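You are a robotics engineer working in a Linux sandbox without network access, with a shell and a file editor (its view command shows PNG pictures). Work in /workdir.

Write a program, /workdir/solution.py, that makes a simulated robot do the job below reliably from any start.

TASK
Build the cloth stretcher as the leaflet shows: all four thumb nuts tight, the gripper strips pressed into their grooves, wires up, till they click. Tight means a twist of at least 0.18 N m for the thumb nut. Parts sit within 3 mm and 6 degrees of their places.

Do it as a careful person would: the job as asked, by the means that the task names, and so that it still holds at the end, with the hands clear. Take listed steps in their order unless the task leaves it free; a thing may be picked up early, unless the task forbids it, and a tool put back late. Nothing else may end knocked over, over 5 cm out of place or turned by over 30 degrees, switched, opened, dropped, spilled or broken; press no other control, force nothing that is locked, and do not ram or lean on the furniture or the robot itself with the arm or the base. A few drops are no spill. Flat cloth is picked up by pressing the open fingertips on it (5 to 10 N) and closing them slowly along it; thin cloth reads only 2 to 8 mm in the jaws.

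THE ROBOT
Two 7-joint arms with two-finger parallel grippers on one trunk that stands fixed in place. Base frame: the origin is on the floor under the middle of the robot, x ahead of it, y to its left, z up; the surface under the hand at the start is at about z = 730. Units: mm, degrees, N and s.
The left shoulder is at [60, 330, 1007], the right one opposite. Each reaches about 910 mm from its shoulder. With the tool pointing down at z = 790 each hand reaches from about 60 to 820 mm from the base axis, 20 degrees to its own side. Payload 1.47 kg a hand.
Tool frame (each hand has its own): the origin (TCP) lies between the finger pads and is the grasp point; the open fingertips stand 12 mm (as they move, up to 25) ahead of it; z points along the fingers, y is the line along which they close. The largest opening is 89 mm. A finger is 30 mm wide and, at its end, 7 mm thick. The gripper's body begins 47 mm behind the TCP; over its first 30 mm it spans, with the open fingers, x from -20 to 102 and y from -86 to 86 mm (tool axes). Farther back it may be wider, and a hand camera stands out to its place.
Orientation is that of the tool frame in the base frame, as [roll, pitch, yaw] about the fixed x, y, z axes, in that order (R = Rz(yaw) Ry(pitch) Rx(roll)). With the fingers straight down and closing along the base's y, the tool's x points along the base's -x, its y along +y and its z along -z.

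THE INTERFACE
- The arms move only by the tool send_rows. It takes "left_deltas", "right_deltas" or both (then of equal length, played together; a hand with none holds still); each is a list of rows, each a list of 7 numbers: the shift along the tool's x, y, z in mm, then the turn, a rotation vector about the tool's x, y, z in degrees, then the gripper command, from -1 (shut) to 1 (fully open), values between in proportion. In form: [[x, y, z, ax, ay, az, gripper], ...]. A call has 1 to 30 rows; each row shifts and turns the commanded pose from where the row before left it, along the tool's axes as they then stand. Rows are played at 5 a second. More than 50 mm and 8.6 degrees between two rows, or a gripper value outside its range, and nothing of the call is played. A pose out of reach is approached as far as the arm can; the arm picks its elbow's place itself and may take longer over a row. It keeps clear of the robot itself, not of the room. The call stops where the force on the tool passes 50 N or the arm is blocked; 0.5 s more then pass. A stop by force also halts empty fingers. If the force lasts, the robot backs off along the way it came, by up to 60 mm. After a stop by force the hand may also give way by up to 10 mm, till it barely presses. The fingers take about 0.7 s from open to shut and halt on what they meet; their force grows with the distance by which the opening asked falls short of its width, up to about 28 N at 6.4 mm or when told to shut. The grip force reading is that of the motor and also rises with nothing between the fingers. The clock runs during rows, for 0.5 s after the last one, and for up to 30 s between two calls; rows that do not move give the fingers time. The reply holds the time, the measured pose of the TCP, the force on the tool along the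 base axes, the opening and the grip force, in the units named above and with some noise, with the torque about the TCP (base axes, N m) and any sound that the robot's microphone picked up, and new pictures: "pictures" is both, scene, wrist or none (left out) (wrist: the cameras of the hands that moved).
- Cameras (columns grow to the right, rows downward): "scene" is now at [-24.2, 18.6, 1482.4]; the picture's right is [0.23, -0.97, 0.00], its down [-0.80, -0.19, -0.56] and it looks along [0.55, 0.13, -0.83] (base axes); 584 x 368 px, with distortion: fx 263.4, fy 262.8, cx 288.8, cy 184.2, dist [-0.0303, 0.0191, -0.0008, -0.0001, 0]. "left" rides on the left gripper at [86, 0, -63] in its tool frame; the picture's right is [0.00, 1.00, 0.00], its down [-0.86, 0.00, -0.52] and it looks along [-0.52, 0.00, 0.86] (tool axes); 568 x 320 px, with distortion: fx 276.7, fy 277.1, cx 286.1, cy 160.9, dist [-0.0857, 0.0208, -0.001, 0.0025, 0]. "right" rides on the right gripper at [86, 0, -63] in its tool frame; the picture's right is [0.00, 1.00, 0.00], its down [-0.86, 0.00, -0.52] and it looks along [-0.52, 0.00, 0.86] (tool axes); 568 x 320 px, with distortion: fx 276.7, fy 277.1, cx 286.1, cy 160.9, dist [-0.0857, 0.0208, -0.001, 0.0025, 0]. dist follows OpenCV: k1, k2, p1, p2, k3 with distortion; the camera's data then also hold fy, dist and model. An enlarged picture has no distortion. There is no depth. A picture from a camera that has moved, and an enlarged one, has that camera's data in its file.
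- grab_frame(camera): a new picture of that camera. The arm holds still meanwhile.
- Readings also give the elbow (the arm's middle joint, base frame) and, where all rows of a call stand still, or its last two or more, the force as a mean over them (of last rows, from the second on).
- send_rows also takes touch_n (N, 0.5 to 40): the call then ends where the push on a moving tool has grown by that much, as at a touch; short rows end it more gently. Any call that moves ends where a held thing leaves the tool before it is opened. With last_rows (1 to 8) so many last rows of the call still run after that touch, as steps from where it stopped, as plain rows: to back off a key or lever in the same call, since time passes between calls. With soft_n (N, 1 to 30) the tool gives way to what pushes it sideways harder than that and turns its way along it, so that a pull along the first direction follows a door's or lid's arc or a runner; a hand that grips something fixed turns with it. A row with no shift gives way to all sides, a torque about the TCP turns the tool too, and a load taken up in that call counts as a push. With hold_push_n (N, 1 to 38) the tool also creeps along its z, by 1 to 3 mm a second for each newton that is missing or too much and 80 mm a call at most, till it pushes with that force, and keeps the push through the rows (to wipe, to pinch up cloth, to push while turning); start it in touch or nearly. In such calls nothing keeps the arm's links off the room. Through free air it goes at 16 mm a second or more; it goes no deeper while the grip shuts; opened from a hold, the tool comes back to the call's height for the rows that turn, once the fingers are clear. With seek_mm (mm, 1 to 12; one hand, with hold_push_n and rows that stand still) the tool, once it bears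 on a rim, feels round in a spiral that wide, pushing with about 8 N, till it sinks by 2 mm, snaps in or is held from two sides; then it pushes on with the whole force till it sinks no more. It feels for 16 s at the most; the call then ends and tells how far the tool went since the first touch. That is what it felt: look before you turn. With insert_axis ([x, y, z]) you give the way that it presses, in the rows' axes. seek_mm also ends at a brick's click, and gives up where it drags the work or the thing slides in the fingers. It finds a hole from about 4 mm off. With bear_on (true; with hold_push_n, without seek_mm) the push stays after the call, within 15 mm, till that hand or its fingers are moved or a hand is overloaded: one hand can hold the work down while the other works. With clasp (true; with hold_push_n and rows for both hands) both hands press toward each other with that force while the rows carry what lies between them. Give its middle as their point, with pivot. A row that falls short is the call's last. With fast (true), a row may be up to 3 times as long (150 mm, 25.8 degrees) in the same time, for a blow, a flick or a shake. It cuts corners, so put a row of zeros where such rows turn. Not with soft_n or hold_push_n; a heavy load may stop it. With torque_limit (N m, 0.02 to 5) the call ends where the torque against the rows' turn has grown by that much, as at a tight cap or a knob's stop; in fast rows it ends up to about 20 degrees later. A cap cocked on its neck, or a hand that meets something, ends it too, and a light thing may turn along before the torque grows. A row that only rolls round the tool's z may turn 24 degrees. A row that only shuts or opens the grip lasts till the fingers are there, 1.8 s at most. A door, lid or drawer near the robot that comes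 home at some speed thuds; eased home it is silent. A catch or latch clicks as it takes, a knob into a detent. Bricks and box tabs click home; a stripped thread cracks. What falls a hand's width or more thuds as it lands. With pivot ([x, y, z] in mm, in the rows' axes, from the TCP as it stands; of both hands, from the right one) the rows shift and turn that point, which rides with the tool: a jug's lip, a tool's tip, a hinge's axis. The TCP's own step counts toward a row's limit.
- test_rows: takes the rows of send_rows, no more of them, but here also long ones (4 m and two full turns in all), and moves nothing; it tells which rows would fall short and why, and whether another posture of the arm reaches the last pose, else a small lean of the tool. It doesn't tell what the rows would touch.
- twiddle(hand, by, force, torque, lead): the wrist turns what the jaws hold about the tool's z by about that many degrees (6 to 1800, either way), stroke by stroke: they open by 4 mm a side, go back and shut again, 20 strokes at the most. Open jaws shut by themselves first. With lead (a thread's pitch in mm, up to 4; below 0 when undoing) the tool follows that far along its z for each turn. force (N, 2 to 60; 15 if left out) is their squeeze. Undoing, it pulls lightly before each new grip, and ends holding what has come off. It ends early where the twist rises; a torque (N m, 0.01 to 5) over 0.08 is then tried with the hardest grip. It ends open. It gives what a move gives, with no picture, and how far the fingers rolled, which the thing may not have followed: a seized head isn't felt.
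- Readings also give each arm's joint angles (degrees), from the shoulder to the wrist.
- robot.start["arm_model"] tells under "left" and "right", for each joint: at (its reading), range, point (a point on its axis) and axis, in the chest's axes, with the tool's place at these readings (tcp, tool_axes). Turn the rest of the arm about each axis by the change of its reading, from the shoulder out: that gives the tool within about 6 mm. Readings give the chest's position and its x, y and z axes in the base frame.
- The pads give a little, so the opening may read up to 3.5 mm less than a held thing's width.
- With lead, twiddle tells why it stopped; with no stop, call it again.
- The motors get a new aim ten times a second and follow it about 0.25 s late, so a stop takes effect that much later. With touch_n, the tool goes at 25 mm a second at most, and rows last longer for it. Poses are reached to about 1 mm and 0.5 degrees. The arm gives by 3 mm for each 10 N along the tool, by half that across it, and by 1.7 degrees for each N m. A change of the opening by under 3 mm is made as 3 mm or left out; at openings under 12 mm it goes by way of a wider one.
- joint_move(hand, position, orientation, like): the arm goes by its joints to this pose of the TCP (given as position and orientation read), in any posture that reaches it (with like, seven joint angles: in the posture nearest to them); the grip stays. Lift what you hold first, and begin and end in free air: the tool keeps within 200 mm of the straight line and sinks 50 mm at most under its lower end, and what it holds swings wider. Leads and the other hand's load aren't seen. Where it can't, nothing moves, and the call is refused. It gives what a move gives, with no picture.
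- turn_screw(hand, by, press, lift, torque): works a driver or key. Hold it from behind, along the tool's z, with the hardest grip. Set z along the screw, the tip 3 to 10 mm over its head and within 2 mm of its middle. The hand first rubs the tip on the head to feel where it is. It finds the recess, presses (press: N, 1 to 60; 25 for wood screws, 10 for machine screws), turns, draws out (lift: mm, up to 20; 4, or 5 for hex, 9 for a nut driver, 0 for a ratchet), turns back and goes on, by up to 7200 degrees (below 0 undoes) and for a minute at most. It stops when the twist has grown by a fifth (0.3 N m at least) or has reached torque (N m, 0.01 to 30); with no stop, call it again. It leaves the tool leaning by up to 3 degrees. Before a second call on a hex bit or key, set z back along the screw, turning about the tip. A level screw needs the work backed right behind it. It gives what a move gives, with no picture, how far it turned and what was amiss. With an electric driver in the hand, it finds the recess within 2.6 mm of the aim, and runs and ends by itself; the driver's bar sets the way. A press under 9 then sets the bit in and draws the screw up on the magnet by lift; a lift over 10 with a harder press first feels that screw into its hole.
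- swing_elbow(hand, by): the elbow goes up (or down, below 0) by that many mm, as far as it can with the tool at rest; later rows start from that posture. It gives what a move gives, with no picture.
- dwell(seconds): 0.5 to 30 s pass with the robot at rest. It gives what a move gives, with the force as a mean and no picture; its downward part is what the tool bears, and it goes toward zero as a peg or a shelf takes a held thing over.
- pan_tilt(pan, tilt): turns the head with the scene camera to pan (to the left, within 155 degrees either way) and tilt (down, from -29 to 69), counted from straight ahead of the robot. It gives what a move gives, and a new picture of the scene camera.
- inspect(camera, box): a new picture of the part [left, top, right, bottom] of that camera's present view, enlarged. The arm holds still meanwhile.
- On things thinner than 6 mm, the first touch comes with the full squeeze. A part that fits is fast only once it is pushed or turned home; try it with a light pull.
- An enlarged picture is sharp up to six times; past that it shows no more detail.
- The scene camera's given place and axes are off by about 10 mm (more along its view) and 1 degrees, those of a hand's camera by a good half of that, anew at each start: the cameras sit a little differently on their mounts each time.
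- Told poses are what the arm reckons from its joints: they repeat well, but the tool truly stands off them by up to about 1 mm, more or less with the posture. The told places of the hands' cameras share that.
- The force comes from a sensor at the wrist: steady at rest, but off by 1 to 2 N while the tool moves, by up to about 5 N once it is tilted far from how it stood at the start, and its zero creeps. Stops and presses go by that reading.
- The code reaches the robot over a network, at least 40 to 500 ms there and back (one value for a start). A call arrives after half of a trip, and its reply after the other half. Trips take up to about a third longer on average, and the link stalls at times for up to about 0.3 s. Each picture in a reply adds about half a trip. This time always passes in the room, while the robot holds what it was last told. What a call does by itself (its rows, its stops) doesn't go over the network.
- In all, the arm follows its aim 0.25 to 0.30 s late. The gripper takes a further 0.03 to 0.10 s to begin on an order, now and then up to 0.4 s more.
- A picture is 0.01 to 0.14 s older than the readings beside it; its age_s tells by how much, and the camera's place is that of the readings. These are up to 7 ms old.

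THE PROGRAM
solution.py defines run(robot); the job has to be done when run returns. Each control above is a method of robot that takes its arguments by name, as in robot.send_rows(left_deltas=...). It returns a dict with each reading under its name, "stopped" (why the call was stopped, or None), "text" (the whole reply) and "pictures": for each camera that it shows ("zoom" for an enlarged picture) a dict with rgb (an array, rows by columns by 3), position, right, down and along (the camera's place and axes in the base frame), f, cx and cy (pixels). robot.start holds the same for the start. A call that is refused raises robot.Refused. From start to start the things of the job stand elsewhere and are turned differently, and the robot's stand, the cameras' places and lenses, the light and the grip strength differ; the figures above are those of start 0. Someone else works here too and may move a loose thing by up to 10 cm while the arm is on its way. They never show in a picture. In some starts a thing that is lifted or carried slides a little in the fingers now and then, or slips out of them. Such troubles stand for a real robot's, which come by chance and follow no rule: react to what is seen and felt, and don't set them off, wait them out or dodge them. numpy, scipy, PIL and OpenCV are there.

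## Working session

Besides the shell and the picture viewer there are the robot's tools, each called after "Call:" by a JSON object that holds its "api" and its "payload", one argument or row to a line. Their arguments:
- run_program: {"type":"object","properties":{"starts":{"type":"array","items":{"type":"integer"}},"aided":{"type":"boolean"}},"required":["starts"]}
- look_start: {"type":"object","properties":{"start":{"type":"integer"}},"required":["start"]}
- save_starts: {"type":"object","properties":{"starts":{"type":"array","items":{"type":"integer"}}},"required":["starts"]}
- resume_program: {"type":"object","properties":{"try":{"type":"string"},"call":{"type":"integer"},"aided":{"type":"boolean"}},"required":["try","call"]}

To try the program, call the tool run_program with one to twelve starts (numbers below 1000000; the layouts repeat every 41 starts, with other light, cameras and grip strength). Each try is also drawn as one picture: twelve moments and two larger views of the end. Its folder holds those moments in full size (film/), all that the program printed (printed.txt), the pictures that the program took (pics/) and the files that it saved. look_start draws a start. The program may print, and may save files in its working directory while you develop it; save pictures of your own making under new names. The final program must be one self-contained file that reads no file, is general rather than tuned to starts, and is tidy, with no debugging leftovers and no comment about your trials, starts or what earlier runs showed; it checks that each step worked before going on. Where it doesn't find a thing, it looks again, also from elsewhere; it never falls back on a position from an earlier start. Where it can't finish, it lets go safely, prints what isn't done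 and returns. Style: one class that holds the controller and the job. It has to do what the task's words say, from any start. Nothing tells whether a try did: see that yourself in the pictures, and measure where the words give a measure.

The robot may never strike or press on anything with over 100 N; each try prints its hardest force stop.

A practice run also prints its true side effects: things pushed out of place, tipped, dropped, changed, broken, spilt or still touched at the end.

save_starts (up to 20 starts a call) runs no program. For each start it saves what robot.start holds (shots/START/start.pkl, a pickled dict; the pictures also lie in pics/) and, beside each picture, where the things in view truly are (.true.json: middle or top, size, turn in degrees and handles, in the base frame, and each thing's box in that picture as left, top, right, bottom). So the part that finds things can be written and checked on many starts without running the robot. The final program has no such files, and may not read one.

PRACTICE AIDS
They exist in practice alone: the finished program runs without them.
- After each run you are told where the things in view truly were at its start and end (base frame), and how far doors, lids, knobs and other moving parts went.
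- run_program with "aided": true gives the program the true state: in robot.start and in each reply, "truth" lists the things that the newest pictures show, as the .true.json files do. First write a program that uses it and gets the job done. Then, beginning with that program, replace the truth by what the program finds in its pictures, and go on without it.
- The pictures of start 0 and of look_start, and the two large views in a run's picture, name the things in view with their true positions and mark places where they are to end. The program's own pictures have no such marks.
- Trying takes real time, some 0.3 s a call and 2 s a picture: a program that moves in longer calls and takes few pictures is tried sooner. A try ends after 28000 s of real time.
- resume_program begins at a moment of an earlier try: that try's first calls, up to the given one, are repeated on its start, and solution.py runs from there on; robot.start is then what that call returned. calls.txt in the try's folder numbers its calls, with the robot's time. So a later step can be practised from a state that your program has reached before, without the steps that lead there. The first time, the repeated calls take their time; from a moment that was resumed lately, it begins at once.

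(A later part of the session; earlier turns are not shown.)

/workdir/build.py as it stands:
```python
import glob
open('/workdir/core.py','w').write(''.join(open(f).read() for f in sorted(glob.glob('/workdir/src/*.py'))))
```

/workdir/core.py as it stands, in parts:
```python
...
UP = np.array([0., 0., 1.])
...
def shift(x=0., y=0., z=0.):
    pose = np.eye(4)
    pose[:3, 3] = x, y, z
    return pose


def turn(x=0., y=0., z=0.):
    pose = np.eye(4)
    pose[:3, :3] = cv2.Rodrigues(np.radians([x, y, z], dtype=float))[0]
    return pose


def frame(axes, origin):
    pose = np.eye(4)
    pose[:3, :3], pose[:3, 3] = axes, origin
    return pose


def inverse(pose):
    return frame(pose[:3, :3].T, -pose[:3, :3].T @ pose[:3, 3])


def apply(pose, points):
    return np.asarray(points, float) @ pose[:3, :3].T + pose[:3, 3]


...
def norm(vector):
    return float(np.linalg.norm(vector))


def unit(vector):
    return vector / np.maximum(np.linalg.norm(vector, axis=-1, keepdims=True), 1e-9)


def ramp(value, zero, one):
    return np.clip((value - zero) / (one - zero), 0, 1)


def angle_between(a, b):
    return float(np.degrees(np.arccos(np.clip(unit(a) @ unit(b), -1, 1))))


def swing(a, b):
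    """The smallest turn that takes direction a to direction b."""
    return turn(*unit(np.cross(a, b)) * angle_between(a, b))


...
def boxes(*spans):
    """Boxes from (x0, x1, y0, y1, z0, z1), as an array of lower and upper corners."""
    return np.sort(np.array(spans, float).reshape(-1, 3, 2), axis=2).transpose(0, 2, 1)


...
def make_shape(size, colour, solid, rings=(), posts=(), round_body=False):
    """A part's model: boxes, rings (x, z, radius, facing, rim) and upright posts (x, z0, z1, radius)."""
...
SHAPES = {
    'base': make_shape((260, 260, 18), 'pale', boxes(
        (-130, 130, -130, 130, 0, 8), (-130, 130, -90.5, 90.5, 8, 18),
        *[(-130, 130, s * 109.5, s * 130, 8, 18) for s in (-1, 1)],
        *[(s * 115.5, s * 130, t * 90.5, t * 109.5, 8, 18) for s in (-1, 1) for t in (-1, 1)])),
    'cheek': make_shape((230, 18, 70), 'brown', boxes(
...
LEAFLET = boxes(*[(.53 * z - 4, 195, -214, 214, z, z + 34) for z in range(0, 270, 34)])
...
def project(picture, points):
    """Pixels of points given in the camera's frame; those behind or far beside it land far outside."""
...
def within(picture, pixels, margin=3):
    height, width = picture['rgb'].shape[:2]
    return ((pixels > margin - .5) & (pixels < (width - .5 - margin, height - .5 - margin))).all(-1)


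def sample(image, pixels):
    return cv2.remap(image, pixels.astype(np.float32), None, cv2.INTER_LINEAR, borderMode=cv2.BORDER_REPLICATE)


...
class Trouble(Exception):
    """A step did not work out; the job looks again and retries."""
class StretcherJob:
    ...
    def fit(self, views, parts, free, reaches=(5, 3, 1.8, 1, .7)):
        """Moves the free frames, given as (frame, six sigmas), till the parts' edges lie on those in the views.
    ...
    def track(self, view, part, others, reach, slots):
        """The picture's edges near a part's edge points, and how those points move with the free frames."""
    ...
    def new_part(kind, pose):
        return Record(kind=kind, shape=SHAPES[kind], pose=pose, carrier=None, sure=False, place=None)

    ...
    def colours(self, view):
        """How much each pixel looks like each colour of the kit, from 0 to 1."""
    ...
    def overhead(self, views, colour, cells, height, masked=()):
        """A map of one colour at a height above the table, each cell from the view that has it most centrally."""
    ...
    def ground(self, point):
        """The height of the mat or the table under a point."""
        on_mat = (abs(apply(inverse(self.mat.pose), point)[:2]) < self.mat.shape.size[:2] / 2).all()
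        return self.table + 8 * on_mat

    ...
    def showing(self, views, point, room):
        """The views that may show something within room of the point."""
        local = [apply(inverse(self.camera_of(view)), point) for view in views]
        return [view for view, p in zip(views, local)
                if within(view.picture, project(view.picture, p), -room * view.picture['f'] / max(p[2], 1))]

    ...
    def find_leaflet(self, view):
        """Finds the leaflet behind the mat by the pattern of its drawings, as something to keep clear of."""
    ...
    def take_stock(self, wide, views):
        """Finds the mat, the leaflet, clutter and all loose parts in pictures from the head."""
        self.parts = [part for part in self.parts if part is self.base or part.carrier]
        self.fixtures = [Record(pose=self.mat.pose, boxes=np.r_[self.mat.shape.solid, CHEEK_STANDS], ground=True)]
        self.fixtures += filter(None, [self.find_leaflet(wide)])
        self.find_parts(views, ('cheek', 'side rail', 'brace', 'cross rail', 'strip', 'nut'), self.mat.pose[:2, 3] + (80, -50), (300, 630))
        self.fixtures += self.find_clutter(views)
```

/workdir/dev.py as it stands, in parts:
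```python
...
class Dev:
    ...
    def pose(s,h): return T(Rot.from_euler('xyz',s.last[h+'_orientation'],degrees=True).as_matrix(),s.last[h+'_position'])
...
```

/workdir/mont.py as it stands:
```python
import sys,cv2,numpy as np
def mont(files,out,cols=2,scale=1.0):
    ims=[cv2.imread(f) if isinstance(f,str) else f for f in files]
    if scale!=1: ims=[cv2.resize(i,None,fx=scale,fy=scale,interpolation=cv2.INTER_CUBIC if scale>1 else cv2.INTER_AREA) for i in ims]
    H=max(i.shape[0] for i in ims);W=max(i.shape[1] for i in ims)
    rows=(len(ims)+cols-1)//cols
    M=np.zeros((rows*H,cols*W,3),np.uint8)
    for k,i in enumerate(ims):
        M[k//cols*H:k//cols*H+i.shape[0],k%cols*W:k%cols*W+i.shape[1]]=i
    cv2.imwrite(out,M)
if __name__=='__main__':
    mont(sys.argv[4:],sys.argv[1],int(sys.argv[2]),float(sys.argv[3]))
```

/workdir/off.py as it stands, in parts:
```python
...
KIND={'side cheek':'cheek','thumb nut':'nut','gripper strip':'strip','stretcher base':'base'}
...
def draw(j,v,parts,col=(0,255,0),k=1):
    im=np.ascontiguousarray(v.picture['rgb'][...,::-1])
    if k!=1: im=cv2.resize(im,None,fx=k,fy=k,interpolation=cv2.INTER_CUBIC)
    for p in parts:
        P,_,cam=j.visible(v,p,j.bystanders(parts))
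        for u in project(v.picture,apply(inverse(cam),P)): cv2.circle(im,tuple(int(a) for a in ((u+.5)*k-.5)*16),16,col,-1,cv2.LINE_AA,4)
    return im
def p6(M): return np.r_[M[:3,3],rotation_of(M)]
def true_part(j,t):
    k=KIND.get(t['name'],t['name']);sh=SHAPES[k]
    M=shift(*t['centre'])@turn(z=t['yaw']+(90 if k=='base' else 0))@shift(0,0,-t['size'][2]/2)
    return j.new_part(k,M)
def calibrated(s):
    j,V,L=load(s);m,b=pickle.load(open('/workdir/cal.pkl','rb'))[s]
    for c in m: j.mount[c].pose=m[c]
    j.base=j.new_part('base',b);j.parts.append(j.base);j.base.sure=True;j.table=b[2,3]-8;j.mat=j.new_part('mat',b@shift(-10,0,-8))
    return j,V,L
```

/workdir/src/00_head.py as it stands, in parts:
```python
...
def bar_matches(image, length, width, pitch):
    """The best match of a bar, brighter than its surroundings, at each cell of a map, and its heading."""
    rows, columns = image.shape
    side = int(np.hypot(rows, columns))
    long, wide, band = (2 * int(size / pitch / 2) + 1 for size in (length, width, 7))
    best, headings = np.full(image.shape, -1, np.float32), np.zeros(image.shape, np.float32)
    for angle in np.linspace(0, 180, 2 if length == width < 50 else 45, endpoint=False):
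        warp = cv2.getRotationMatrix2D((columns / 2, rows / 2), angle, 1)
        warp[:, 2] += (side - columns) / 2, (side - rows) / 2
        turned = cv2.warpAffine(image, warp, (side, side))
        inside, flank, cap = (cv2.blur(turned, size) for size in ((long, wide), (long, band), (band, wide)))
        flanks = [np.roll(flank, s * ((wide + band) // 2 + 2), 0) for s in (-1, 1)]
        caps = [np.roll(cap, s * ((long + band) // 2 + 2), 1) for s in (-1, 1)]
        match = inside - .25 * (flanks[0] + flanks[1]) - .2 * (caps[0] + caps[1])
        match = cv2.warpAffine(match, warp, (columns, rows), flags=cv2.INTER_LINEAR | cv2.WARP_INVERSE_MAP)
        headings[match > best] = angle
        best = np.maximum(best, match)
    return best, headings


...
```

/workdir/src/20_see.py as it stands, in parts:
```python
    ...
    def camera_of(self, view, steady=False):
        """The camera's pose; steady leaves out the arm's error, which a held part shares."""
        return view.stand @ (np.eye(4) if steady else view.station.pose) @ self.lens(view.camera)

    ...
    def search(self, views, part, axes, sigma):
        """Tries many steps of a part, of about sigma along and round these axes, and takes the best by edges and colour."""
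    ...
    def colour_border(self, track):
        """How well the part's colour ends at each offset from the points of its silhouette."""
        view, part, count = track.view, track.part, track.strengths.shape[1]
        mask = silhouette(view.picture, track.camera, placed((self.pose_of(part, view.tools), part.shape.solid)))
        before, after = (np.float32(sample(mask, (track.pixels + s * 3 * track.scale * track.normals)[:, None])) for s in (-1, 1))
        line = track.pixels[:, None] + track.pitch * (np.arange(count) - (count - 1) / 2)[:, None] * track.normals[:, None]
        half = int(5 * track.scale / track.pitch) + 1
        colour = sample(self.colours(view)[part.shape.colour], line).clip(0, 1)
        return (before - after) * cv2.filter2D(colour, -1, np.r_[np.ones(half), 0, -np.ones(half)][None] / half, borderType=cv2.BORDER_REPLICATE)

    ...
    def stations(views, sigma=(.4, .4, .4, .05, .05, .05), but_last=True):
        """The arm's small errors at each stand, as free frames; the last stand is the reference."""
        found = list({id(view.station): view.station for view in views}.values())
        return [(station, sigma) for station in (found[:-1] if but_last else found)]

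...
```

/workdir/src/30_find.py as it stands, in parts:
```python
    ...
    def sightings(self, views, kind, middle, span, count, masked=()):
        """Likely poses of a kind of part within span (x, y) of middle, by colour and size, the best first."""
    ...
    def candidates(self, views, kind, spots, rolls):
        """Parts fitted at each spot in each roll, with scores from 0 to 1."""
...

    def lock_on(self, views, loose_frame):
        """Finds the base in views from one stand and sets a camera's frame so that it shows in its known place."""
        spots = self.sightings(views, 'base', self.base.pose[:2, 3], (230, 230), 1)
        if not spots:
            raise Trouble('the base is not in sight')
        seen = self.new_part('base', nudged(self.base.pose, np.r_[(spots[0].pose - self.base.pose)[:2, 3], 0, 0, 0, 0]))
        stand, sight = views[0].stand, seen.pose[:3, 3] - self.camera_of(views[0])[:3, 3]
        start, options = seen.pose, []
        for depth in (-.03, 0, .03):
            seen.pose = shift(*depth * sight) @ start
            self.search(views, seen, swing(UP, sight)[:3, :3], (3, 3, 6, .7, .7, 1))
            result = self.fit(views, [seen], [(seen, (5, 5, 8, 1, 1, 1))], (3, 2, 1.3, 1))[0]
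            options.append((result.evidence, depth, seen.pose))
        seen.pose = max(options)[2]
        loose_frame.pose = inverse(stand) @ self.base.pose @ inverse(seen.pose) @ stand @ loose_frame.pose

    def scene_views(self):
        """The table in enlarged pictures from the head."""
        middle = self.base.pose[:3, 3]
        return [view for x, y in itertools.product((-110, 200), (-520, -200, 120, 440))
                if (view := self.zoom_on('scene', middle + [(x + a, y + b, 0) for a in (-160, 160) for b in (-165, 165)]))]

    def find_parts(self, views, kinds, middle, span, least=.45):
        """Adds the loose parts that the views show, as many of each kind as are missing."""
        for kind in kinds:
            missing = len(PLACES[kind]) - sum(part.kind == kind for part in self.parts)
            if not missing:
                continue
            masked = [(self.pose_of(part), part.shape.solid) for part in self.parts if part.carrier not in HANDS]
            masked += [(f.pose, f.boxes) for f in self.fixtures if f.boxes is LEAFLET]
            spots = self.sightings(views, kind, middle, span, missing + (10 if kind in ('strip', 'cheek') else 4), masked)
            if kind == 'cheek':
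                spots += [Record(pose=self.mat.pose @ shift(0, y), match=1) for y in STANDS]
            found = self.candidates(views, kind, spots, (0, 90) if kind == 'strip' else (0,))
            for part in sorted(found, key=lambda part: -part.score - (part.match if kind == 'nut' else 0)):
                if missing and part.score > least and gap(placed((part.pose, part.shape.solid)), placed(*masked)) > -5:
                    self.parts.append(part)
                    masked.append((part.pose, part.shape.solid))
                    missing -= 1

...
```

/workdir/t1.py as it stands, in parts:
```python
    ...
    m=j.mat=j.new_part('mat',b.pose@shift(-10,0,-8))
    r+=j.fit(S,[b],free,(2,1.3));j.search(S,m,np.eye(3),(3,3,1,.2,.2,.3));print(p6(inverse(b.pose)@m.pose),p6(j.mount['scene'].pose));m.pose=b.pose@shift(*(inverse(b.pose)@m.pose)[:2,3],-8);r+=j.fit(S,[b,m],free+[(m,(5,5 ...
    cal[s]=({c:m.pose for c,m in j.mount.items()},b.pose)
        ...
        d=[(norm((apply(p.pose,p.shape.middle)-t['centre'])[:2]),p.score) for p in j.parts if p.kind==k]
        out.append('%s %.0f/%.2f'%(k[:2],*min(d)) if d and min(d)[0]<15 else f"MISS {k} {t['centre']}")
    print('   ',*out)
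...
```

View /workdir/v/a.png

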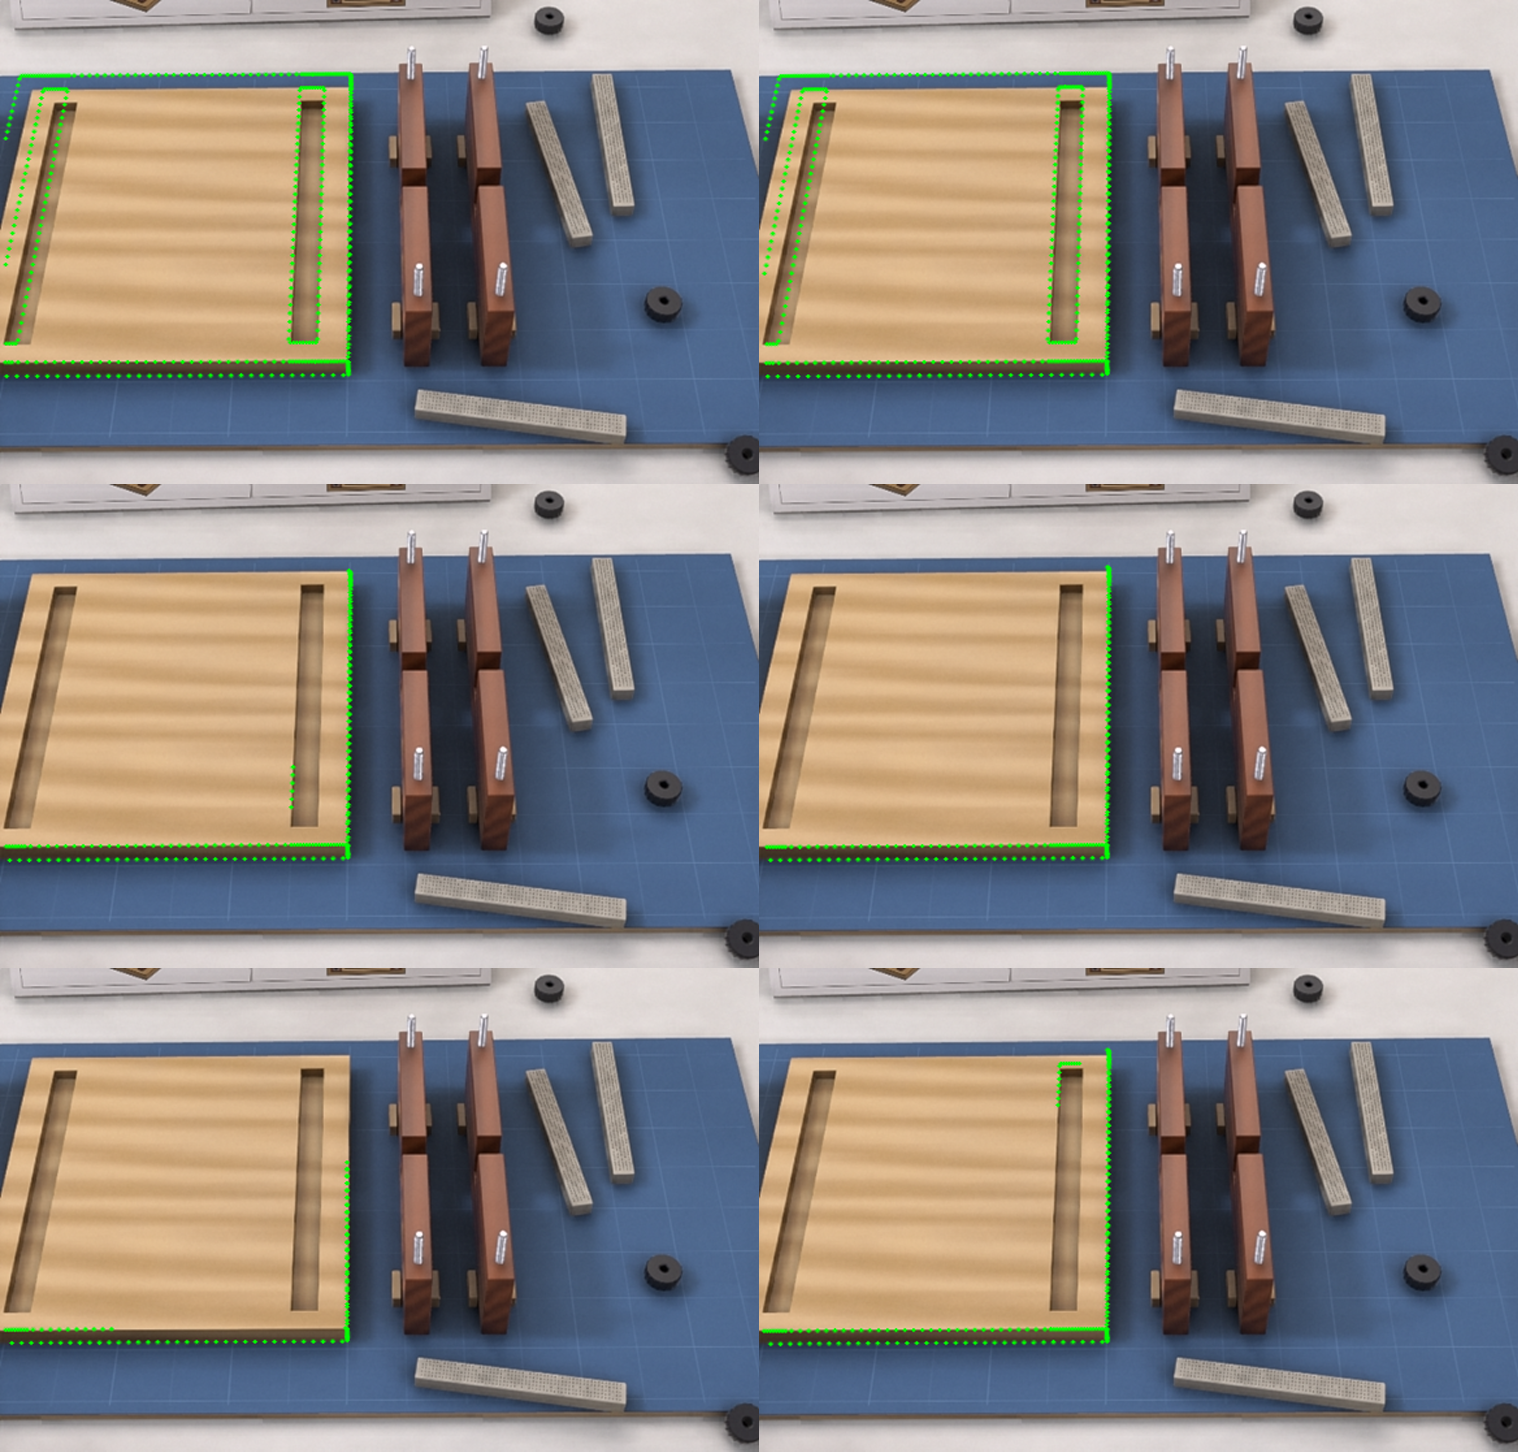

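```bash
cd /workdir; python - <<'E'
s=open('src/30_find.py').read()
a=s.index("    def lock_on(");b=s.index("    def scene_views(")
s=s[:a]+'''    def lock_on(self, views, error):
        """Finds the base in views from one stand and sets an error frame of theirs so that it shows in its known place."""
        base, known, stand = self.base, self.base.pose, views[0].stand
        spots = self.sightings(views, 'base', known[:2, 3], (230, 230), 1)
        if not spots:
            raise Trouble('the base is not in sight')
        start = shift(*(spots[0].pose - known)[:2, 3]) @ known
        sight, options = start[:3, 3] - self.camera_of(views[0])[:3, 3], []
        for depth in (-.025, 0, .025):
            base.pose = shift(*depth * sight) @ start
            self.search(views, base, swing(UP, sight)[:3, :3], (3, 3, 6, .7, .7, 1))
            result = self.fit(views, [base], [(base, (5, 5, 8, 1, 1, 1))], (3, 2, 1.3, 1))[0]
            options.append((result.evidence, depth, base.pose))
        base.pose = known
        error.pose = inverse(stand) @ known @ inverse(max(options)[2]) @ stand @ error.pose

'''+s[b:]
open('src/30_find.py','w').write(s)
s=open('t1.py').read()
s=s.replace("print(p6(inverse(b.pose)@m.pose),p6(j.mount['scene'].pose));","")
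s=s.replace("""f"MISS {k} {t['centre']}")""","""f"MISS {k} {t['centre']} {min(d)}")""")
open('t1.py','w').write(s)
E
python build.py; python t1.py | sed 's/ 0\./ ./g'
```

```text
2 [-1.06 -0.21 -0.34 -0.07  .08 -0.15] [1.0, 1.0, 1.0, .93] 16 [array([ 104.94, -577.27])] 1.6 6.2
    ch 1/0.92 ch 1/0.92 br 2/0.98 cr 2/0.91 cr 1/0.93 si 1/0.94 si 1/0.93 nu 5/0.66 nu 1/0.88 nu 4/0.86 nu 5/0.81 st 2/0.93 st 2/0.86 st 2/1.00 MISS strip [507.0, -315.0, 744.0] (174.97497495118324, np.float64(0.8580645161290322))
5 [ .1  -0.11 -1.05  .01 -0.06 -0.36] [0.95, 1.0, 1.0, .94] 16 [array([ 102.14, -577.03])] 1.4 6.5
    ch 1/0.97 ch 3/0.95 br 3/0.98 cr 7/0.96 cr 3/0.95 si 2/0.94 si 3/0.97 nu 3/0.62 nu 7/0.65 nu 4/1.00 nu 5/0.91 st 1/0.97 st 1/0.94 st 1/0.95 st 4/0.94
7 [-0.92 -0.03 -0.09 -0.09  .07  .06] [1.0, 1.0, 1.0, .84] 16 [array([ 108.  , -577.12])] 1.4 5.7
    ch 0/0.96 ch 1/0.92 br 1/0.99 cr 4/0.94 cr 1/0.95 si 2/0.96 si 3/0.99 nu 3/0.73 nu 1/1.00 nu 4/0.80 nu 4/0.63 st 1/0.98 st 1/0.98 st 1/0.89 st 2/0.99
9 [-0.17 -0.73 -0.81 -0.03  .07 -0.42] [0.92, 1.0, 1.0, .91] 16 [array([ 102.29, -576.95])] 1.3 5.0
    ch 1/0.97 ch 2/0.96 br 1/0.98 cr 8/0.97 cr 4/0.98 si 3/0.98 si 4/0.98 nu 2/0.91 nu 6/0.94 nu 2/1.00 nu 3/0.79 st 3/0.93 st 3/0.78 st 1/0.97 st 3/0.83
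11 [-0.81  .6   .27 -0.09  .06 -0.01] [1.0, .92, .93, .93] 16 [array([ 105.  , -577.16])] 1.3 5.3
    ch 1/0.96 ch 2/0.92 br 1/0.98 cr 3/0.96 cr 1/0.98 si 2/0.98 si 1/0.97 nu 2/0.96 nu 2/0.97 nu 3/1.00 nu 2/0.97 st 1/0.97 st 1/0.86 st 1/0.98 st 3/0.90
14 [ 1.15 -0.45  .39 -0.06 -0.08 -0.01] [0.99, 1.0, 1.0, .95] 16 [array([ 105.08, -577.2 ])] 1.2 5.5
    ch 2/0.98 ch 3/0.94 br 2/0.95 cr 2/0.99 cr 3/0.93 si 2/0.98 si 2/0.97 nu 1/0.86 nu 5/0.95 nu 4/0.86 nu 0/0.93 st 2/0.99 st 3/0.99 st 2/0.99 st 1/0.74
18 [-1.02 -0.48 -1.02 -0.08  .1   .03] [1.0, 1.0, 1.0, .94] 15 [array([ 105.13, -577.1 ])] 1.2 5.6
    ch 1/0.97 ch 1/0.93 br 0/0.95 cr 3/0.93 cr 0/0.92 si 1/0.95 si 1/0.98 nu 2/0.67 nu 2/0.91 nu 1/0.92 nu 1/0.94 st 1/0.99 st 1/0.98 MISS strip [823.0, -236.0, 738.0] (233.95339037660517, np.float64(0.9914529914529915)) st 2/0.92
```

```bash
cd /workdir; cat > t3.py <<'E'
from off import *
ims=[]
for s,P in ((2,(507,-315,744)),(18,(823,-236,738))):
    j,V,L=calibrated(s);j.colours(V[0]);S=[v for v in V if v.tag=='scenez']
    oc=j.candidates
    def ca(views,kind,*a):
        r=oc(views,kind,*a)
        if kind=='strip':
            for c in sorted(r,key=lambda c:-c.score)[:14]: print(s,c.pose[:3,3],c.roll,round(c.score,2),round(c.tint,2),round(c.match,2),c.fit.count)
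            c=min(r,key=lambda c:norm(c.pose[:3,3]-P));v=j.showing(S,np.array(P),0)[0];print('near',c.pose[:3,3],c.score)
            u=project(v.picture,apply(inverse(j.camera_of(v)),np.array(P))).astype(int)
            g=np.uint8(np.dstack([j.colours(v)['grey']]*3).clip(0,2)*127)
            for im in(draw(j,v,[c]),g): ims.append(im[max(0,u[1]-90):u[1]+90,max(0,u[0]-110):u[0]+110])
        return r
    j.candidates=ca
    j.take_stock(V[0],S)
mont(ims,'v/a.png',4,2)
E
python t3.py
```

```text
2 [ 392.48 -105.87  738.27] 0 1.0 0.92 1.01 214
2 [ 607.58 -152.69  739.22] 0 0.92 0.93 1.26 136
2 [ 638.51 -199.35  737.57] 0 0.86 0.93 1.01 155
2 [ 383.97 -104.32  744.89] 90 0.78 0.98 1.01 214
2 [ 636.49 -192.44  747.09] 90 0.74 0.94 1.01 152
2 [ 604.7  -146.48  746.55] 90 0.71 0.92 1.26 135
2 [ 867.62 -132.36  738.5 ] 90 0.61 0.89 0.53 149
2 [ 508.39 -316.2   729.81] 0 0.58 0.91 0.75 151
2 [ 864.58 -127.52  730.57] 0 0.52 0.87 0.53 159
2 [ 511.04 -319.94  737.28] 90 0.51 0.87 0.75 151
2 [768.04 420.04 730.  ] 0 0.42 0.72 0.48 227
2 [ 509.45 -330.08  729.2 ] 0 0.4 0.88 0.45 150
2 [ 691.37 -383.92  730.09] 0 0.4 0.66 0.48 273
2 [763.73 414.77 738.04] 90 0.4 0.69 0.48 228
near [ 511.04 -319.94  737.28] 0.5074936858076133
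18 [ 589.35 -248.96  737.15] 0 0.99 0.89 1.31 117
18 [ 589.21 -299.3   736.66] 0 0.98 0.91 0.93 183
18 [ 309.39 -296.91  729.58] 0 0.91 1.0 0.63 146
18 [ 589.5  -292.36  745.  ] 90 0.85 0.9 0.93 186
18 [ 299.75 -297.86  737.77] 90 0.8 0.99 0.63 146
18 [ 588.21 -241.88  746.23] 90 0.75 0.94 1.31 117
18 [ 308.81 -306.43  736.67] 90 0.7 0.91 0.51 146
18 [ 315.27 -297.9   729.35] 0 0.69 0.91 0.51 144
18 [ 809.59 -145.18  737.39] 90 0.54 0.97 0.64 194
18 [ 809.96 -140.19  728.84] 0 0.51 0.98 0.64 195
18 [727.29 408.08 735.29] 90 0.44 0.76 0.74 218
18 [ 780.8  -196.98  736.28] 90 0.44 0.99 0.62 228
18 [733.28 413.92 728.92] 0 0.42 0.75 0.74 218
18 [ 798.22 -201.95  735.95] 90 0.41 0.99 0.52 216
near [ 827.03 -245.99  737.48] 0.39379724397741517
```

View /workdir/v/a.png

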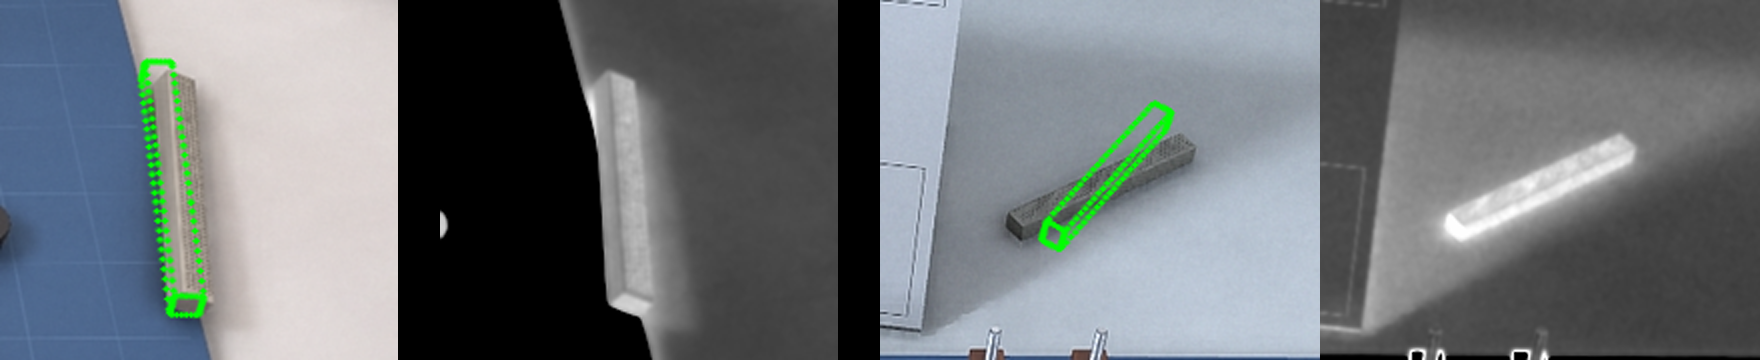

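```bash
cd /workdir; sed -i 's/colour = sample(self.colours(view)\[part.shape.colour\], line).clip(0, 1)/colour = sample(self.colours(view)[part.shape.colour], line)/' src/20_see.py; sed -i "s/(0, 90) if kind == 'strip' else (0,))/(0, 90, 25, -25) if kind == 'strip' else (0,))/" src/30_find.py; python build.py; sed -i "s/        if kind=='strip':/        if kind=='strip':\n            print([(*np.round(x.pose[:2,3]).tolist(),round(heading(x.pose[:3,0])),round(float(x.match),2)) for x in a[0]])/; s/\[:14\]/[:0]/" t3.py; python t3.py; sed -i "s/for c in sorted(r,key=lambda c:-c.score)\[:0\]/for c in [c for c in r if norm(c.pose[:3,3]-P)<30]/" t3.py; python t3.py | grep -v '^\['
```

```text
[(611.0, -152.0, 8, 1.26), (639.0, -200.0, 0, 1.01), (393.0, -106.0, 80, 1.01), (505.0, -316.0, 172, 0.75), (365.0, -212.0, 84, 0.56), (859.0, -132.0, 172, 0.53), (359.0, -114.0, 112, 0.5), (761.0, 428.0, 124, 0.48), (691.0, -378.0, 100, 0.48), (921.0, -200.0, 92, 0.47), (789.0, -154.0, 28, 0.46), (531.0, -184.0, 36, 0.45), (501.0, -330.0, 156, 0.45), (873.0, -152.0, 148, 0.44)]
near [ 506.   -323.75  738.01] 0.6244757266839346
[(589.0, -248.0, 0, 1.31), (591.0, -298.0, 0, 0.93), (733.0, 414.0, 152, 0.74), (811.0, -146.0, 168, 0.64), (303.0, -298.0, 92, 0.63), (789.0, -196.0, 108, 0.62), (831.0, -262.0, 136, 0.59), (811.0, -170.0, 16, 0.54), (807.0, -204.0, 96, 0.52), (871.0, -216.0, 92, 0.52), (833.0, -178.0, 136, 0.51), (317.0, -306.0, 84, 0.51), (825.0, -236.0, 144, 0.5), (819.0, -184.0, 28, 0.49)]
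near [ 830.27 -233.55  733.43] 0.38888360593806615
2 [ 509.16 -317.89  728.88] 0 0.72 0.95 0.75 151
2 [ 506.   -323.75  738.01] 90 0.62 0.99 0.75 150
2 [ 506.34 -319.64  732.59] 25 0.6 0.95 0.75 151
2 [ 507.69 -314.67  732.64] -25 0.95 0.98 0.75 150
2 [ 509.04 -329.91  729.41] 0 0.4 0.88 0.45 150
2 [ 507.72 -336.13  737.75] 90 0.43 0.88 0.45 149
2 [ 505.11 -335.91  733.29] 25 0.29 0.89 0.45 150
2 [ 509.43 -328.52  732.83] -25 0.39 0.88 0.45 148
near [ 506.   -323.75  738.01] 0.6244757266839346
18 [ 813.88 -244.79  727.92] 0 0.43 0.98 0.59 188
18 [ 825.17 -260.38  738.4 ] 90 0.39 1.0 0.59 169
18 [ 807.86 -222.24  727.43] 0 0.31 0.99 0.5 192
18 [ 804.54 -228.31  735.99] 90 0.32 0.99 0.5 189
18 [ 831.08 -245.51  732.53] 25 0.35 0.99 0.5 170
18 [ 830.27 -233.55  733.43] -25 0.39 0.99 0.5 176
near [ 830.27 -233.55  733.43] 0.38888360593806615
```

```bash
cd /workdir; cat > t3.py <<'E'
from off import *
j,V,L=calibrated(18);j.colours(V[0]);S=[v for v in V if v.tag=='scenez']
lf=j.find_leaflet(V[0]);cells=np.dstack(np.meshgrid(np.arange(600,900,1.),np.arange(-400,-50,1.)))
mont([np.uint8(np.dstack([j.overhead(S,'grey',cells,12,m)]*3).clip(0,2)*127) for m in([],[(lf.pose,LEAFLET)])],'v/a.png',2,1)
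E
python t3.py
```

```text
(no output)
```

View /workdir/v/a.png

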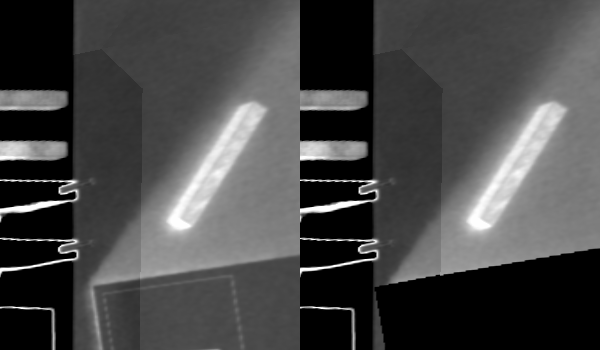

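```bash
cd /workdir; python - <<'E'
s=open('src/00_head.py').read()
s=s.replace("""        flanks = [np.roll(flank, s * ((wide + band) // 2 + 2), 0) for s in (-1, 1)]
        caps = [np.roll(cap, s * ((long + band) // 2 + 2), 1) for s in (-1, 1)]
        match = inside - .25 * (flanks[0] + flanks[1]) - .2 * (caps[0] + caps[1])
""","""        match = inside.copy()
        for beside, size, axis in ((flank, wide, 0), (cap, long, 1)):
            one, other = (np.roll(beside, s * ((size + band) // 2 + int(7 / pitch)), axis) for s in (-1, 1))
            match -= .12 * (one + other) + .22 * np.maximum(one, other)
""")
open('src/00_head.py','w').write(s)
E
python build.py; python t1.py | sed 's/ 0\./ ./g'
```

```text
2 [-1.06 -0.21 -0.34 -0.06  .08 -0.15] [1.0, 1.0, 1.0, .94] 16 [array([ 104.94, -577.27])] 1.6 7.3
    ch 1/0.93 ch 1/0.92 br 1/0.98 cr 2/0.90 cr 1/0.93 si 1/0.95 si 2/0.94 nu 2/0.94 nu 1/0.88 nu 4/0.81 nu 4/0.82 st 2/0.93 st 5/0.86 st 2/1.00 st 4/0.96
5 [ .1  -0.11 -1.05  .01 -0.06 -0.36] [0.95, 1.0, 1.0, .94] 16 [array([ 102.14, -577.03])] 1.5 7.5
    ch 1/0.97 ch 1/0.95 br 0/0.98 cr 7/0.97 cr 4/0.95 si 2/0.94 si 3/0.97 nu 2/0.59 nu 6/0.88 nu 3/1.00 nu 6/0.93 st 1/0.96 st 2/0.95 st 1/0.95 st 4/0.93
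7 [-0.92 -0.03 -0.09 -0.09  .07  .06] [1.0, 1.0, 1.0, .84] 16 [array([ 108.  , -577.13])] 1.5 6.8
    ch 1/0.96 ch 1/0.92 br 1/0.98 cr 4/0.94 cr 1/0.94 si 1/0.96 si 3/0.99 nu 3/0.76 nu 1/1.00 nu 3/0.81 nu 4/0.63 st 1/0.94 st 1/0.98 st 1/0.89 st 1/0.99
9 [-0.17 -0.73 -0.81 -0.03  .07 -0.42] [0.93, 1.0, 1.0, .91] 16 [array([ 102.28, -576.95])] 1.4 6.5
    ch 2/0.97 ch 2/0.96 br 2/0.98 cr 8/0.97 cr 3/0.98 si 2/0.98 si 4/0.98 nu 2/0.92 nu 5/0.92 nu 2/1.00 nu 3/0.80 st 4/0.93 st 5/0.87 st 0/0.94 MISS strip [408.0, -191.0, 738.0] (236.4783552250569, np.float64(0.874808412364551))
11 [-0.81  .6   .27 -0.09  .06 -0.01] [1.0, .92, .93, .93] 16 [array([ 105.  , -577.16])] 1.4 6.2
    ch 1/0.96 ch 1/0.91 br 1/0.97 cr 2/0.96 cr 1/0.98 si 2/0.98 si 2/0.98 nu 3/0.95 nu 2/0.94 nu 3/1.00 nu 1/0.97 st 1/0.97 st 3/0.89 st 1/0.86 st 5/0.81
14 [ 1.15 -0.45  .38 -0.06 -0.08 -0.01] [0.99, 1.0, 1.0, .95] 16 [array([ 105.09, -577.2 ])] 1.4 6.6
    ch 2/0.98 ch 3/0.94 br 3/0.95 cr 1/0.98 cr 2/0.92 si 2/0.98 si 3/0.98 nu 1/0.84 nu 5/0.96 nu 3/0.87 nu 1/0.94 st 2/0.99 st 2/0.99 st 2/0.99 st 0/0.88
18 [-1.02 -0.48 -1.02 -0.09  .1   .03] [1.0, 1.0, 1.0, .94] 16 [array([ 105.13, -577.1 ])] 1.4 7.1
    ch 2/0.98 ch 1/0.94 br 0/0.95 cr 3/0.94 cr 0/0.92 si 1/0.95 si 1/0.98 nu 2/0.69 nu 2/0.90 nu 1/0.92 nu 1/0.93 st 1/0.98 st 1/0.98 st 4/0.99 st 8/0.65
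```

```bash
cd /workdir; cat >> src/30_find.py <<'E'

    def texture(self, views, pose):
        """How speckled the upper face of a strip in this pose looks, or None if no view shows that face."""
        face = np.dstack(np.meshgrid(np.arange(-62, 62, .3), np.arange(-5.5, 5.5, .3), 13))
        values = []
        for view in views:
            camera = self.camera_of(view)
            if unit(camera[:3, 3] - pose[:3, 3]) @ pose[:3, 2] > .3:
                pixels = project(view.picture, apply(inverse(camera) @ pose, face))
                light = np.log(sample(view.picture['rgb'][..., 1].astype(np.float32), pixels) + 10)
                speckle = cv2.blur(light, (3, 3)) - cv2.blur(light, (11, 3))
                shown = within(view.picture, pixels).all(0)
                if shown.sum() > 60:
                    values.append(float(np.median(speckle[:, shown].std(0))))
        return max(values, default=None)

    def identify(self, views, kind, spot):
        """The part at a spot, in the rest pose that fits the views best."""
        if kind == 'nut':
            poses = [(0, 0), *itertools.product(range(0, 360, 90), (28, 55)), *itertools.product(range(0, 180, 30), [90])]
            spot = frame(self.mat.pose[:3, :3], spot[:3, 3])
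        else:
            poses = [(0, roll) for roll in ((0, 90, 25, -25) if kind == 'strip' else (0, 25, -25, 90, -90, 180))]
        found = []
        for yaw, roll in poses:
            found += self.candidates(views, kind, [Record(pose=spot @ turn(z=yaw), match=1)], [roll])
            if found[-1].fit.share > .9 and kind != 'strip':
                break
        part = max(found, key=lambda part: part.fit.share * ramp(part.tint, .2, .5))
        part.fit = self.fit(views, [part], [(part, (2, 2, 2, 4, 4, 2)), *self.stations(views)], (1.5, 1, .7, .7))[0]
        flipped = part.pose @ shift(z=part.shape.size[2]) @ turn(x=180)
        if kind == 'strip':
            upper, lower = (self.texture(views, pose) for pose in (part.pose, flipped))
            part.tex=upper,lower
            if (lower or 0) > .012 or (upper is not None and upper < .012):
                part.pose = flipped
        elif kind == 'nut' and part.pose[2, 2] < 0:
            part.pose = flipped
        return part
E
python build.py
cat > t4.py <<'E'
from off import *
rng=np.random.default_rng(1);ims=[]
for s in (2,5,7,9,11,14,18):
    j,V,L=calibrated(s);t0=time.time()
    for c in('scene','left','right'): j.colours([v for v in V if v.camera==c][0])
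    out=[]
    for k,t in enumerate(L['truth']):
        W=[v for v in V if v.tag in(f'a{k}',f'b{k}')]
        if len(W)<2: continue
        kind=KIND.get(t['name'],t['name'])
        spot=shift(*(np.array(t['centre'])+rng.normal(0,3,3)))@turn(z=t['yaw']+rng.normal(0,1.5))
        p=j.identify(W,kind,spot);c=apply(p.pose,p.shape.middle+(0,0,1.25*(kind=='strip')))
        tilt=angle_between(p.pose[:3,2],UP)
        out.append(f"{kind[:2]} {p.fit.share:.2f} {np.round(c-t['centre'],0).astype(int)} {tilt:.0f}/{t['tilt']}"+(' T'+','.join('%.3f'%x if x else '-' for x in p.tex) if kind=='strip' else '')+';')
        if abs(tilt-t['tilt'])>4 or p.fit.share<.6: ims+=[draw(j,v,[p]) for v in W]
    print(s,*out,round(time.time()-t0,1))
if ims: mont(ims[:12],'v/a.png',4,.75)
E
python t4.py | sed 's/ 0\./ ./g;s/\[ /[/g;s/  / /g'
```

```text
2 br .99 [-1 1 -1] 2/0; cr .92 [-1 0 0] 4/4; cr 1.00 [-1 0 0] 0/0; si .97 [-1 0 -1] 0/0; nu .88 [-1 0 0] 16/17; nu .94 [-1 0 1] 2/0; nu .75 [-1 0 0] 9/0; nu .86 [-1 0 0] 3/0; st .87 [-2 0 0] 0/0 T0.051,-; st .85 [-1 0 0] 0/0 T0.054,-; st .85 [-1 -1 0] 0/0 T0.052,-; st .75 [-2 -1 0] 19/21 T0.047,-; 1.9
5 br .91 [0 1 -1] 3/0; cr .81 [-1 2 -1] 5/4; cr .80 [0 -1 0] 0/0; si .75 [-1 1 0] 1/0; nu .91 [0 -1 1] 6/0; nu .99 [0 -2 0] 3/0; nu .92 [-1 -2 1] 4/0; nu .93 [-1 -1 1] 3/0; st .74 [-1 -2 -1] 1/0 T0.059,-; st .88 [-1 -4 -3] 89/0 T-,0.007; st .87 [-1 -1 0] 0/0 T0.053,-; st .83 [-1 -3 -1] 89/0 T0.007,-; 1.8
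7 br .97 [-1 1 0] 1/0; cr .99 [-1 -1 0] 3/3; cr .98 [-1 -1 0] 0/0; si .79 [-1 -2 1] 25/25; nu .83 [-1 0 1] 36/35; nu .95 [-1 0 0] 2/0; nu .87 [-1 0 1] 34/33; nu .86 [-1 0 1] 50/47; st .81 [-1 0 0] 2/0 T0.065,-; st .83 [-1 -2 -2] 91/0 T-,0.009; st .97 [-2 0 0] 2/0 T0.062,-; st .92 [-1 1 -1] 2/0 T0.067,-; 1.9
9 br .87 [-1 1 0] 1/0; cr .96 [1 -2 -2] 3/3; cr .85 [0 -1 0] 0/0; si .76 [0 0 -1] 1/0; nu .95 [0 -1 -1] 2/0; nu .89 [0 -1 0] 5/0; nu .88 [0 -1 0] 4/0; nu .96 [-1 2 -4] 0/0; st .75 [-1 -2 -1] 2/0 T0.033,-; st .89 [0 -2 0] 2/0 T0.026,-; st .85 [0 -1 -1] 2/0 T0.024,-; st .81 [-2 0 0] 87/90 T-,0.008; 2.0
11 br .99 [-2 1 0] 1/0; cr 1.00 [-2 0 -1] 0/0; si .98 [-2 -1 0] 0/0; si .97 [-1 0 0] 0/0; nu .94 [0 0 1] 2/0; nu .94 [0 0 0] 2/0; nu .94 [-1 1 1] 6/0; nu .98 [-1 0 0] 2/0; st .80 [0 0 0] 2/0 T0.049,-; st .90 [0 0 1] 2/0 T0.046,-; st .96 [-2 -1 0] 89/90 T-,0.008; st .86 [-1 0 1] 3/0 T0.048,-; 1.1
14 br .99 [1 0 -1] 1/0; cr .98 [1 0 -1] 0/0; cr 1.00 [1 0 -1] 0/0; si .97 [1 -1 -1] 1/0; nu .95 [2 -1 1] 3/0; nu .86 [1 0 1] 6/0; nu .93 [1 -1 1] 3/0; nu .93 [1 -1 2] 3/0; st .78 [1 -1 0] 1/0 T0.044,-; st .90 [1 -4 -3] 89/0 T-,0.007; st .91 [1 0 0] 0/0 T0.042,-; st .90 [0 -1 0] 23/20 T0.038,-; 1.5
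18 br .99 [0 1 -1] 1/0; cr .85 [0 -1 0] 3/3; cr .94 [-1 0 -1] 0/0; si .92 [-2 0 -1] 0/0; si .80 [-1 0 0] 0/0; nu .77 [-1 -1 -1] 60/58; nu .88 [-1 -1 1] 8/0; nu .96 [-1 -1 0] 2/0; nu .91 [-1 0 0] 3/0; st .70 [-2 0 0] 1/0 T0.043,-; st .85 [-1 0 0] 1/0 T0.047,-; st .80 [-3 -1 2] 9/0 T0.051,-; st .88 [-4 0 -3] 14/0 T0.051,-; 2.3
```

View /workdir/v/a.png

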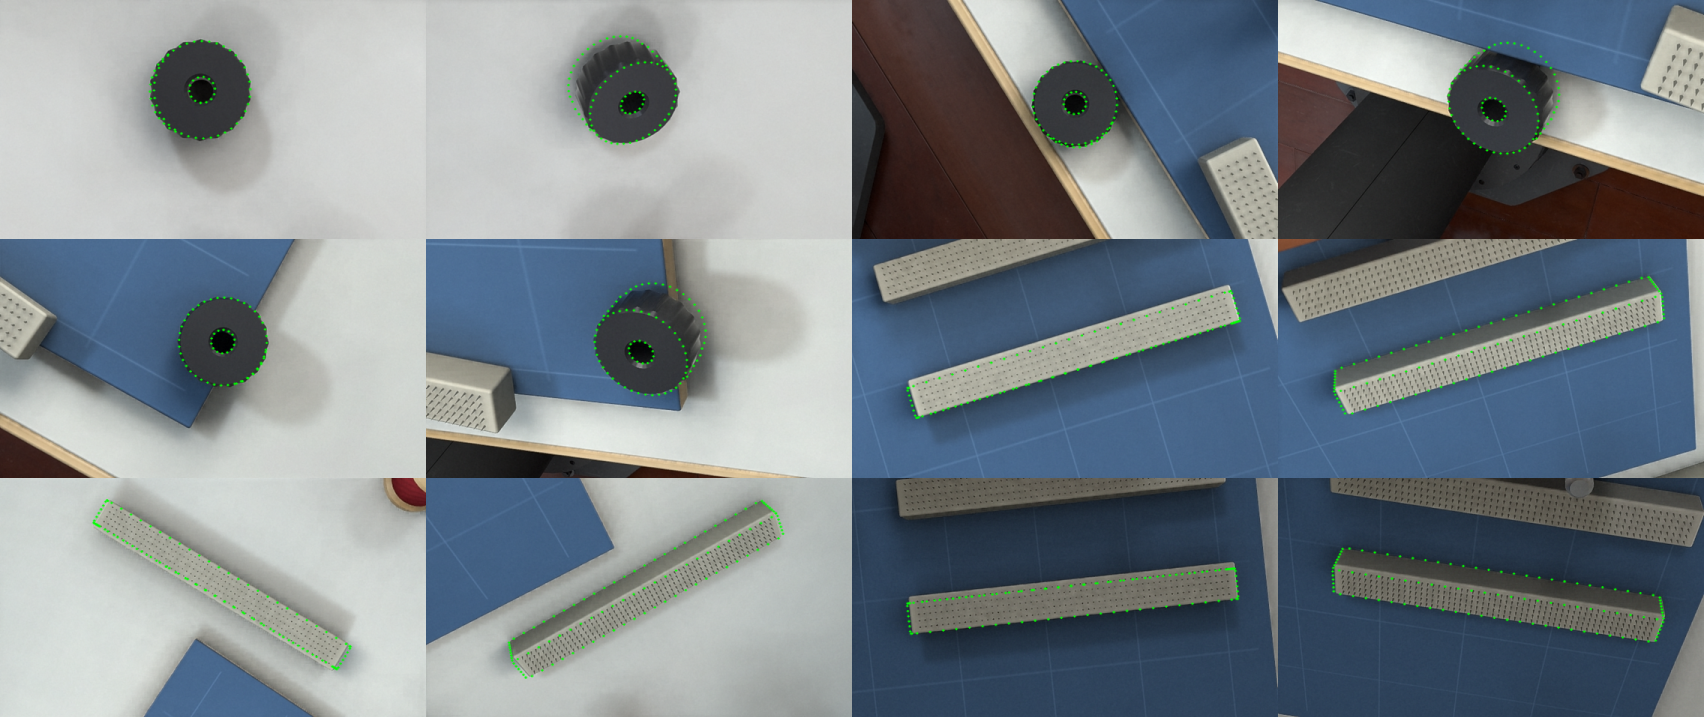

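```bash
cd /workdir; cat > t5.py <<'E'
from off import *
import core
D=[]
for s in (2,7,11,14,18):
    j,V,L=calibrated(s)
    for c in('scene','left','right'): j.colours([v for v in V if v.camera==c][0])
    for k,t in enumerate(L['truth']):
        W=[v for v in V if v.tag in(f'a{k}',f'b{k}')]
        if len(W)==2 and not t['tilt']: D.append((j,W,true_part(j,t),t))
def trial(kind,shape):
    R=[]
    for j,W,p,t in D:
        if p.kind!=kind: continue
        q=j.new_part(kind,p.pose.copy());q.shape=shape;q.pose[2,3]=j.ground(q.pose[:3,3])
        for v in W: v.station.pose=np.eye(4)
        r=j.fit(W,[q],[(q,(2,2,1,.1,.1,2)),*j.stations(W)],(2,1.5,1,.7,.5,.5))[0]
        tr=[j.track(v,q,[q],.5,{}) for v in W]
        sc=np.mean(np.concatenate([(np.minimum(x.strengths,.08)*np.exp(-.5*(x.offsets/(.25*x.scale))**2)).max(1) for x in tr]))
        R.append((r.share,sc*100,q.pose[2,3]-j.ground(q.pose[:3,3])))
    return np.mean(R,0)
for z0 in(0,1,2,3):
    for r0 in(11.5,12.3,12.8):
        sh=make_shape((26,26,14),'black',SHAPES['nut'].solid,rings=[(0,14,12.3,1,True),(0,z0,r0,-1,True),(0,13.2,3.3,1,False)],posts=[(0,z0,14,12.8)],round_body=True)
        print('nut',z0,r0,trial('nut',sh),end=' | ')
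    print()
for h in(12,12.5,13,13.5):
    for w in(7.6,7.8,8,8.2):
        print('strip',h,w,trial('strip',make_shape((140,16,13),'grey',boxes((-70,70,-w,w,0,h)))),end=' | ')
    print()
E
python t5.py
```

```text
nut 0 11.5 [0.86 4.4  0.18] | nut 0 12.3 [0.85 4.21 0.17] | nut 0 12.8 [0.84 4.18 0.17] | 
nut 1 11.5 [0.85 4.38 0.19] | nut 1 12.3 [0.86 4.32 0.2 ] | nut 1 12.8 [0.85 4.27 0.18] | 
nut 2 11.5 [0.85 4.46 0.17] | nut 2 12.3 [0.85 4.32 0.21] | nut 2 12.8 [0.86 4.31 0.18] | 
nut 3 11.5 [0.85 4.47 0.15] | nut 3 12.3 [0.86 4.48 0.21] | nut 3 12.8 [0.85 4.31 0.2 ] | 
strip 12 7.6 [0.69 3.61 0.12] | strip 12 7.8 [0.79 4.26 0.29] | strip 12 8 [0.81 4.86 0.32] | strip 12 8.2 [0.8  4.22 0.38] | 
strip 12.5 7.6 [0.71 3.63 0.14] | strip 12.5 7.8 [0.81 4.25 0.22] | strip 12.5 8 [0.82 4.78 0.34] | strip 12.5 8.2 [0.79 4.14 0.11] | 
strip 13 7.6 [0.69 3.65 0.01] | strip 13 7.8 [0.82 4.07 0.01] | strip 13 8 [0.79 4.71 0.06] | strip 13 8.2 [ 0.82  4.36 -0.13] | 
strip 13.5 7.6 [ 0.67  3.41 -0.03] | strip 13.5 7.8 [ 0.76  3.89 -0.1 ] | strip 13.5 8 [ 0.8   4.91 -0.08] | strip 13.5 8.2 [ 0.79  4.2  -0.09] | 
```

```bash
cd /workdir; cat > t3.py <<'E'
from off import *
ims=[]
for s in (7,18):
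    j,V,L=calibrated(s)
    for k,t in enumerate(L['truth']):
        if 'nut' in t['name'] and t['tilt']>34:
            for v in V:
                if v.tag in(f'a{k}',f'b{k}'): ims.append(np.uint8(255*(v.picture['rgb'][30:290,154:414,::-1]/255.)**.6))
mont(ims,'v/a.png',6,1.1)
E
python t3.py; ls runs/008_start3/pics | tail -22 | grep png | tr '\n' ' '
```

```text
073_right.png 074_zoom.png 076_right.png 077_zoom.png 081_zoom.png 083_right.png 084_zoom.png 087_zoom.png 089_right.png 090_zoom.png 092_zoom.png 
```

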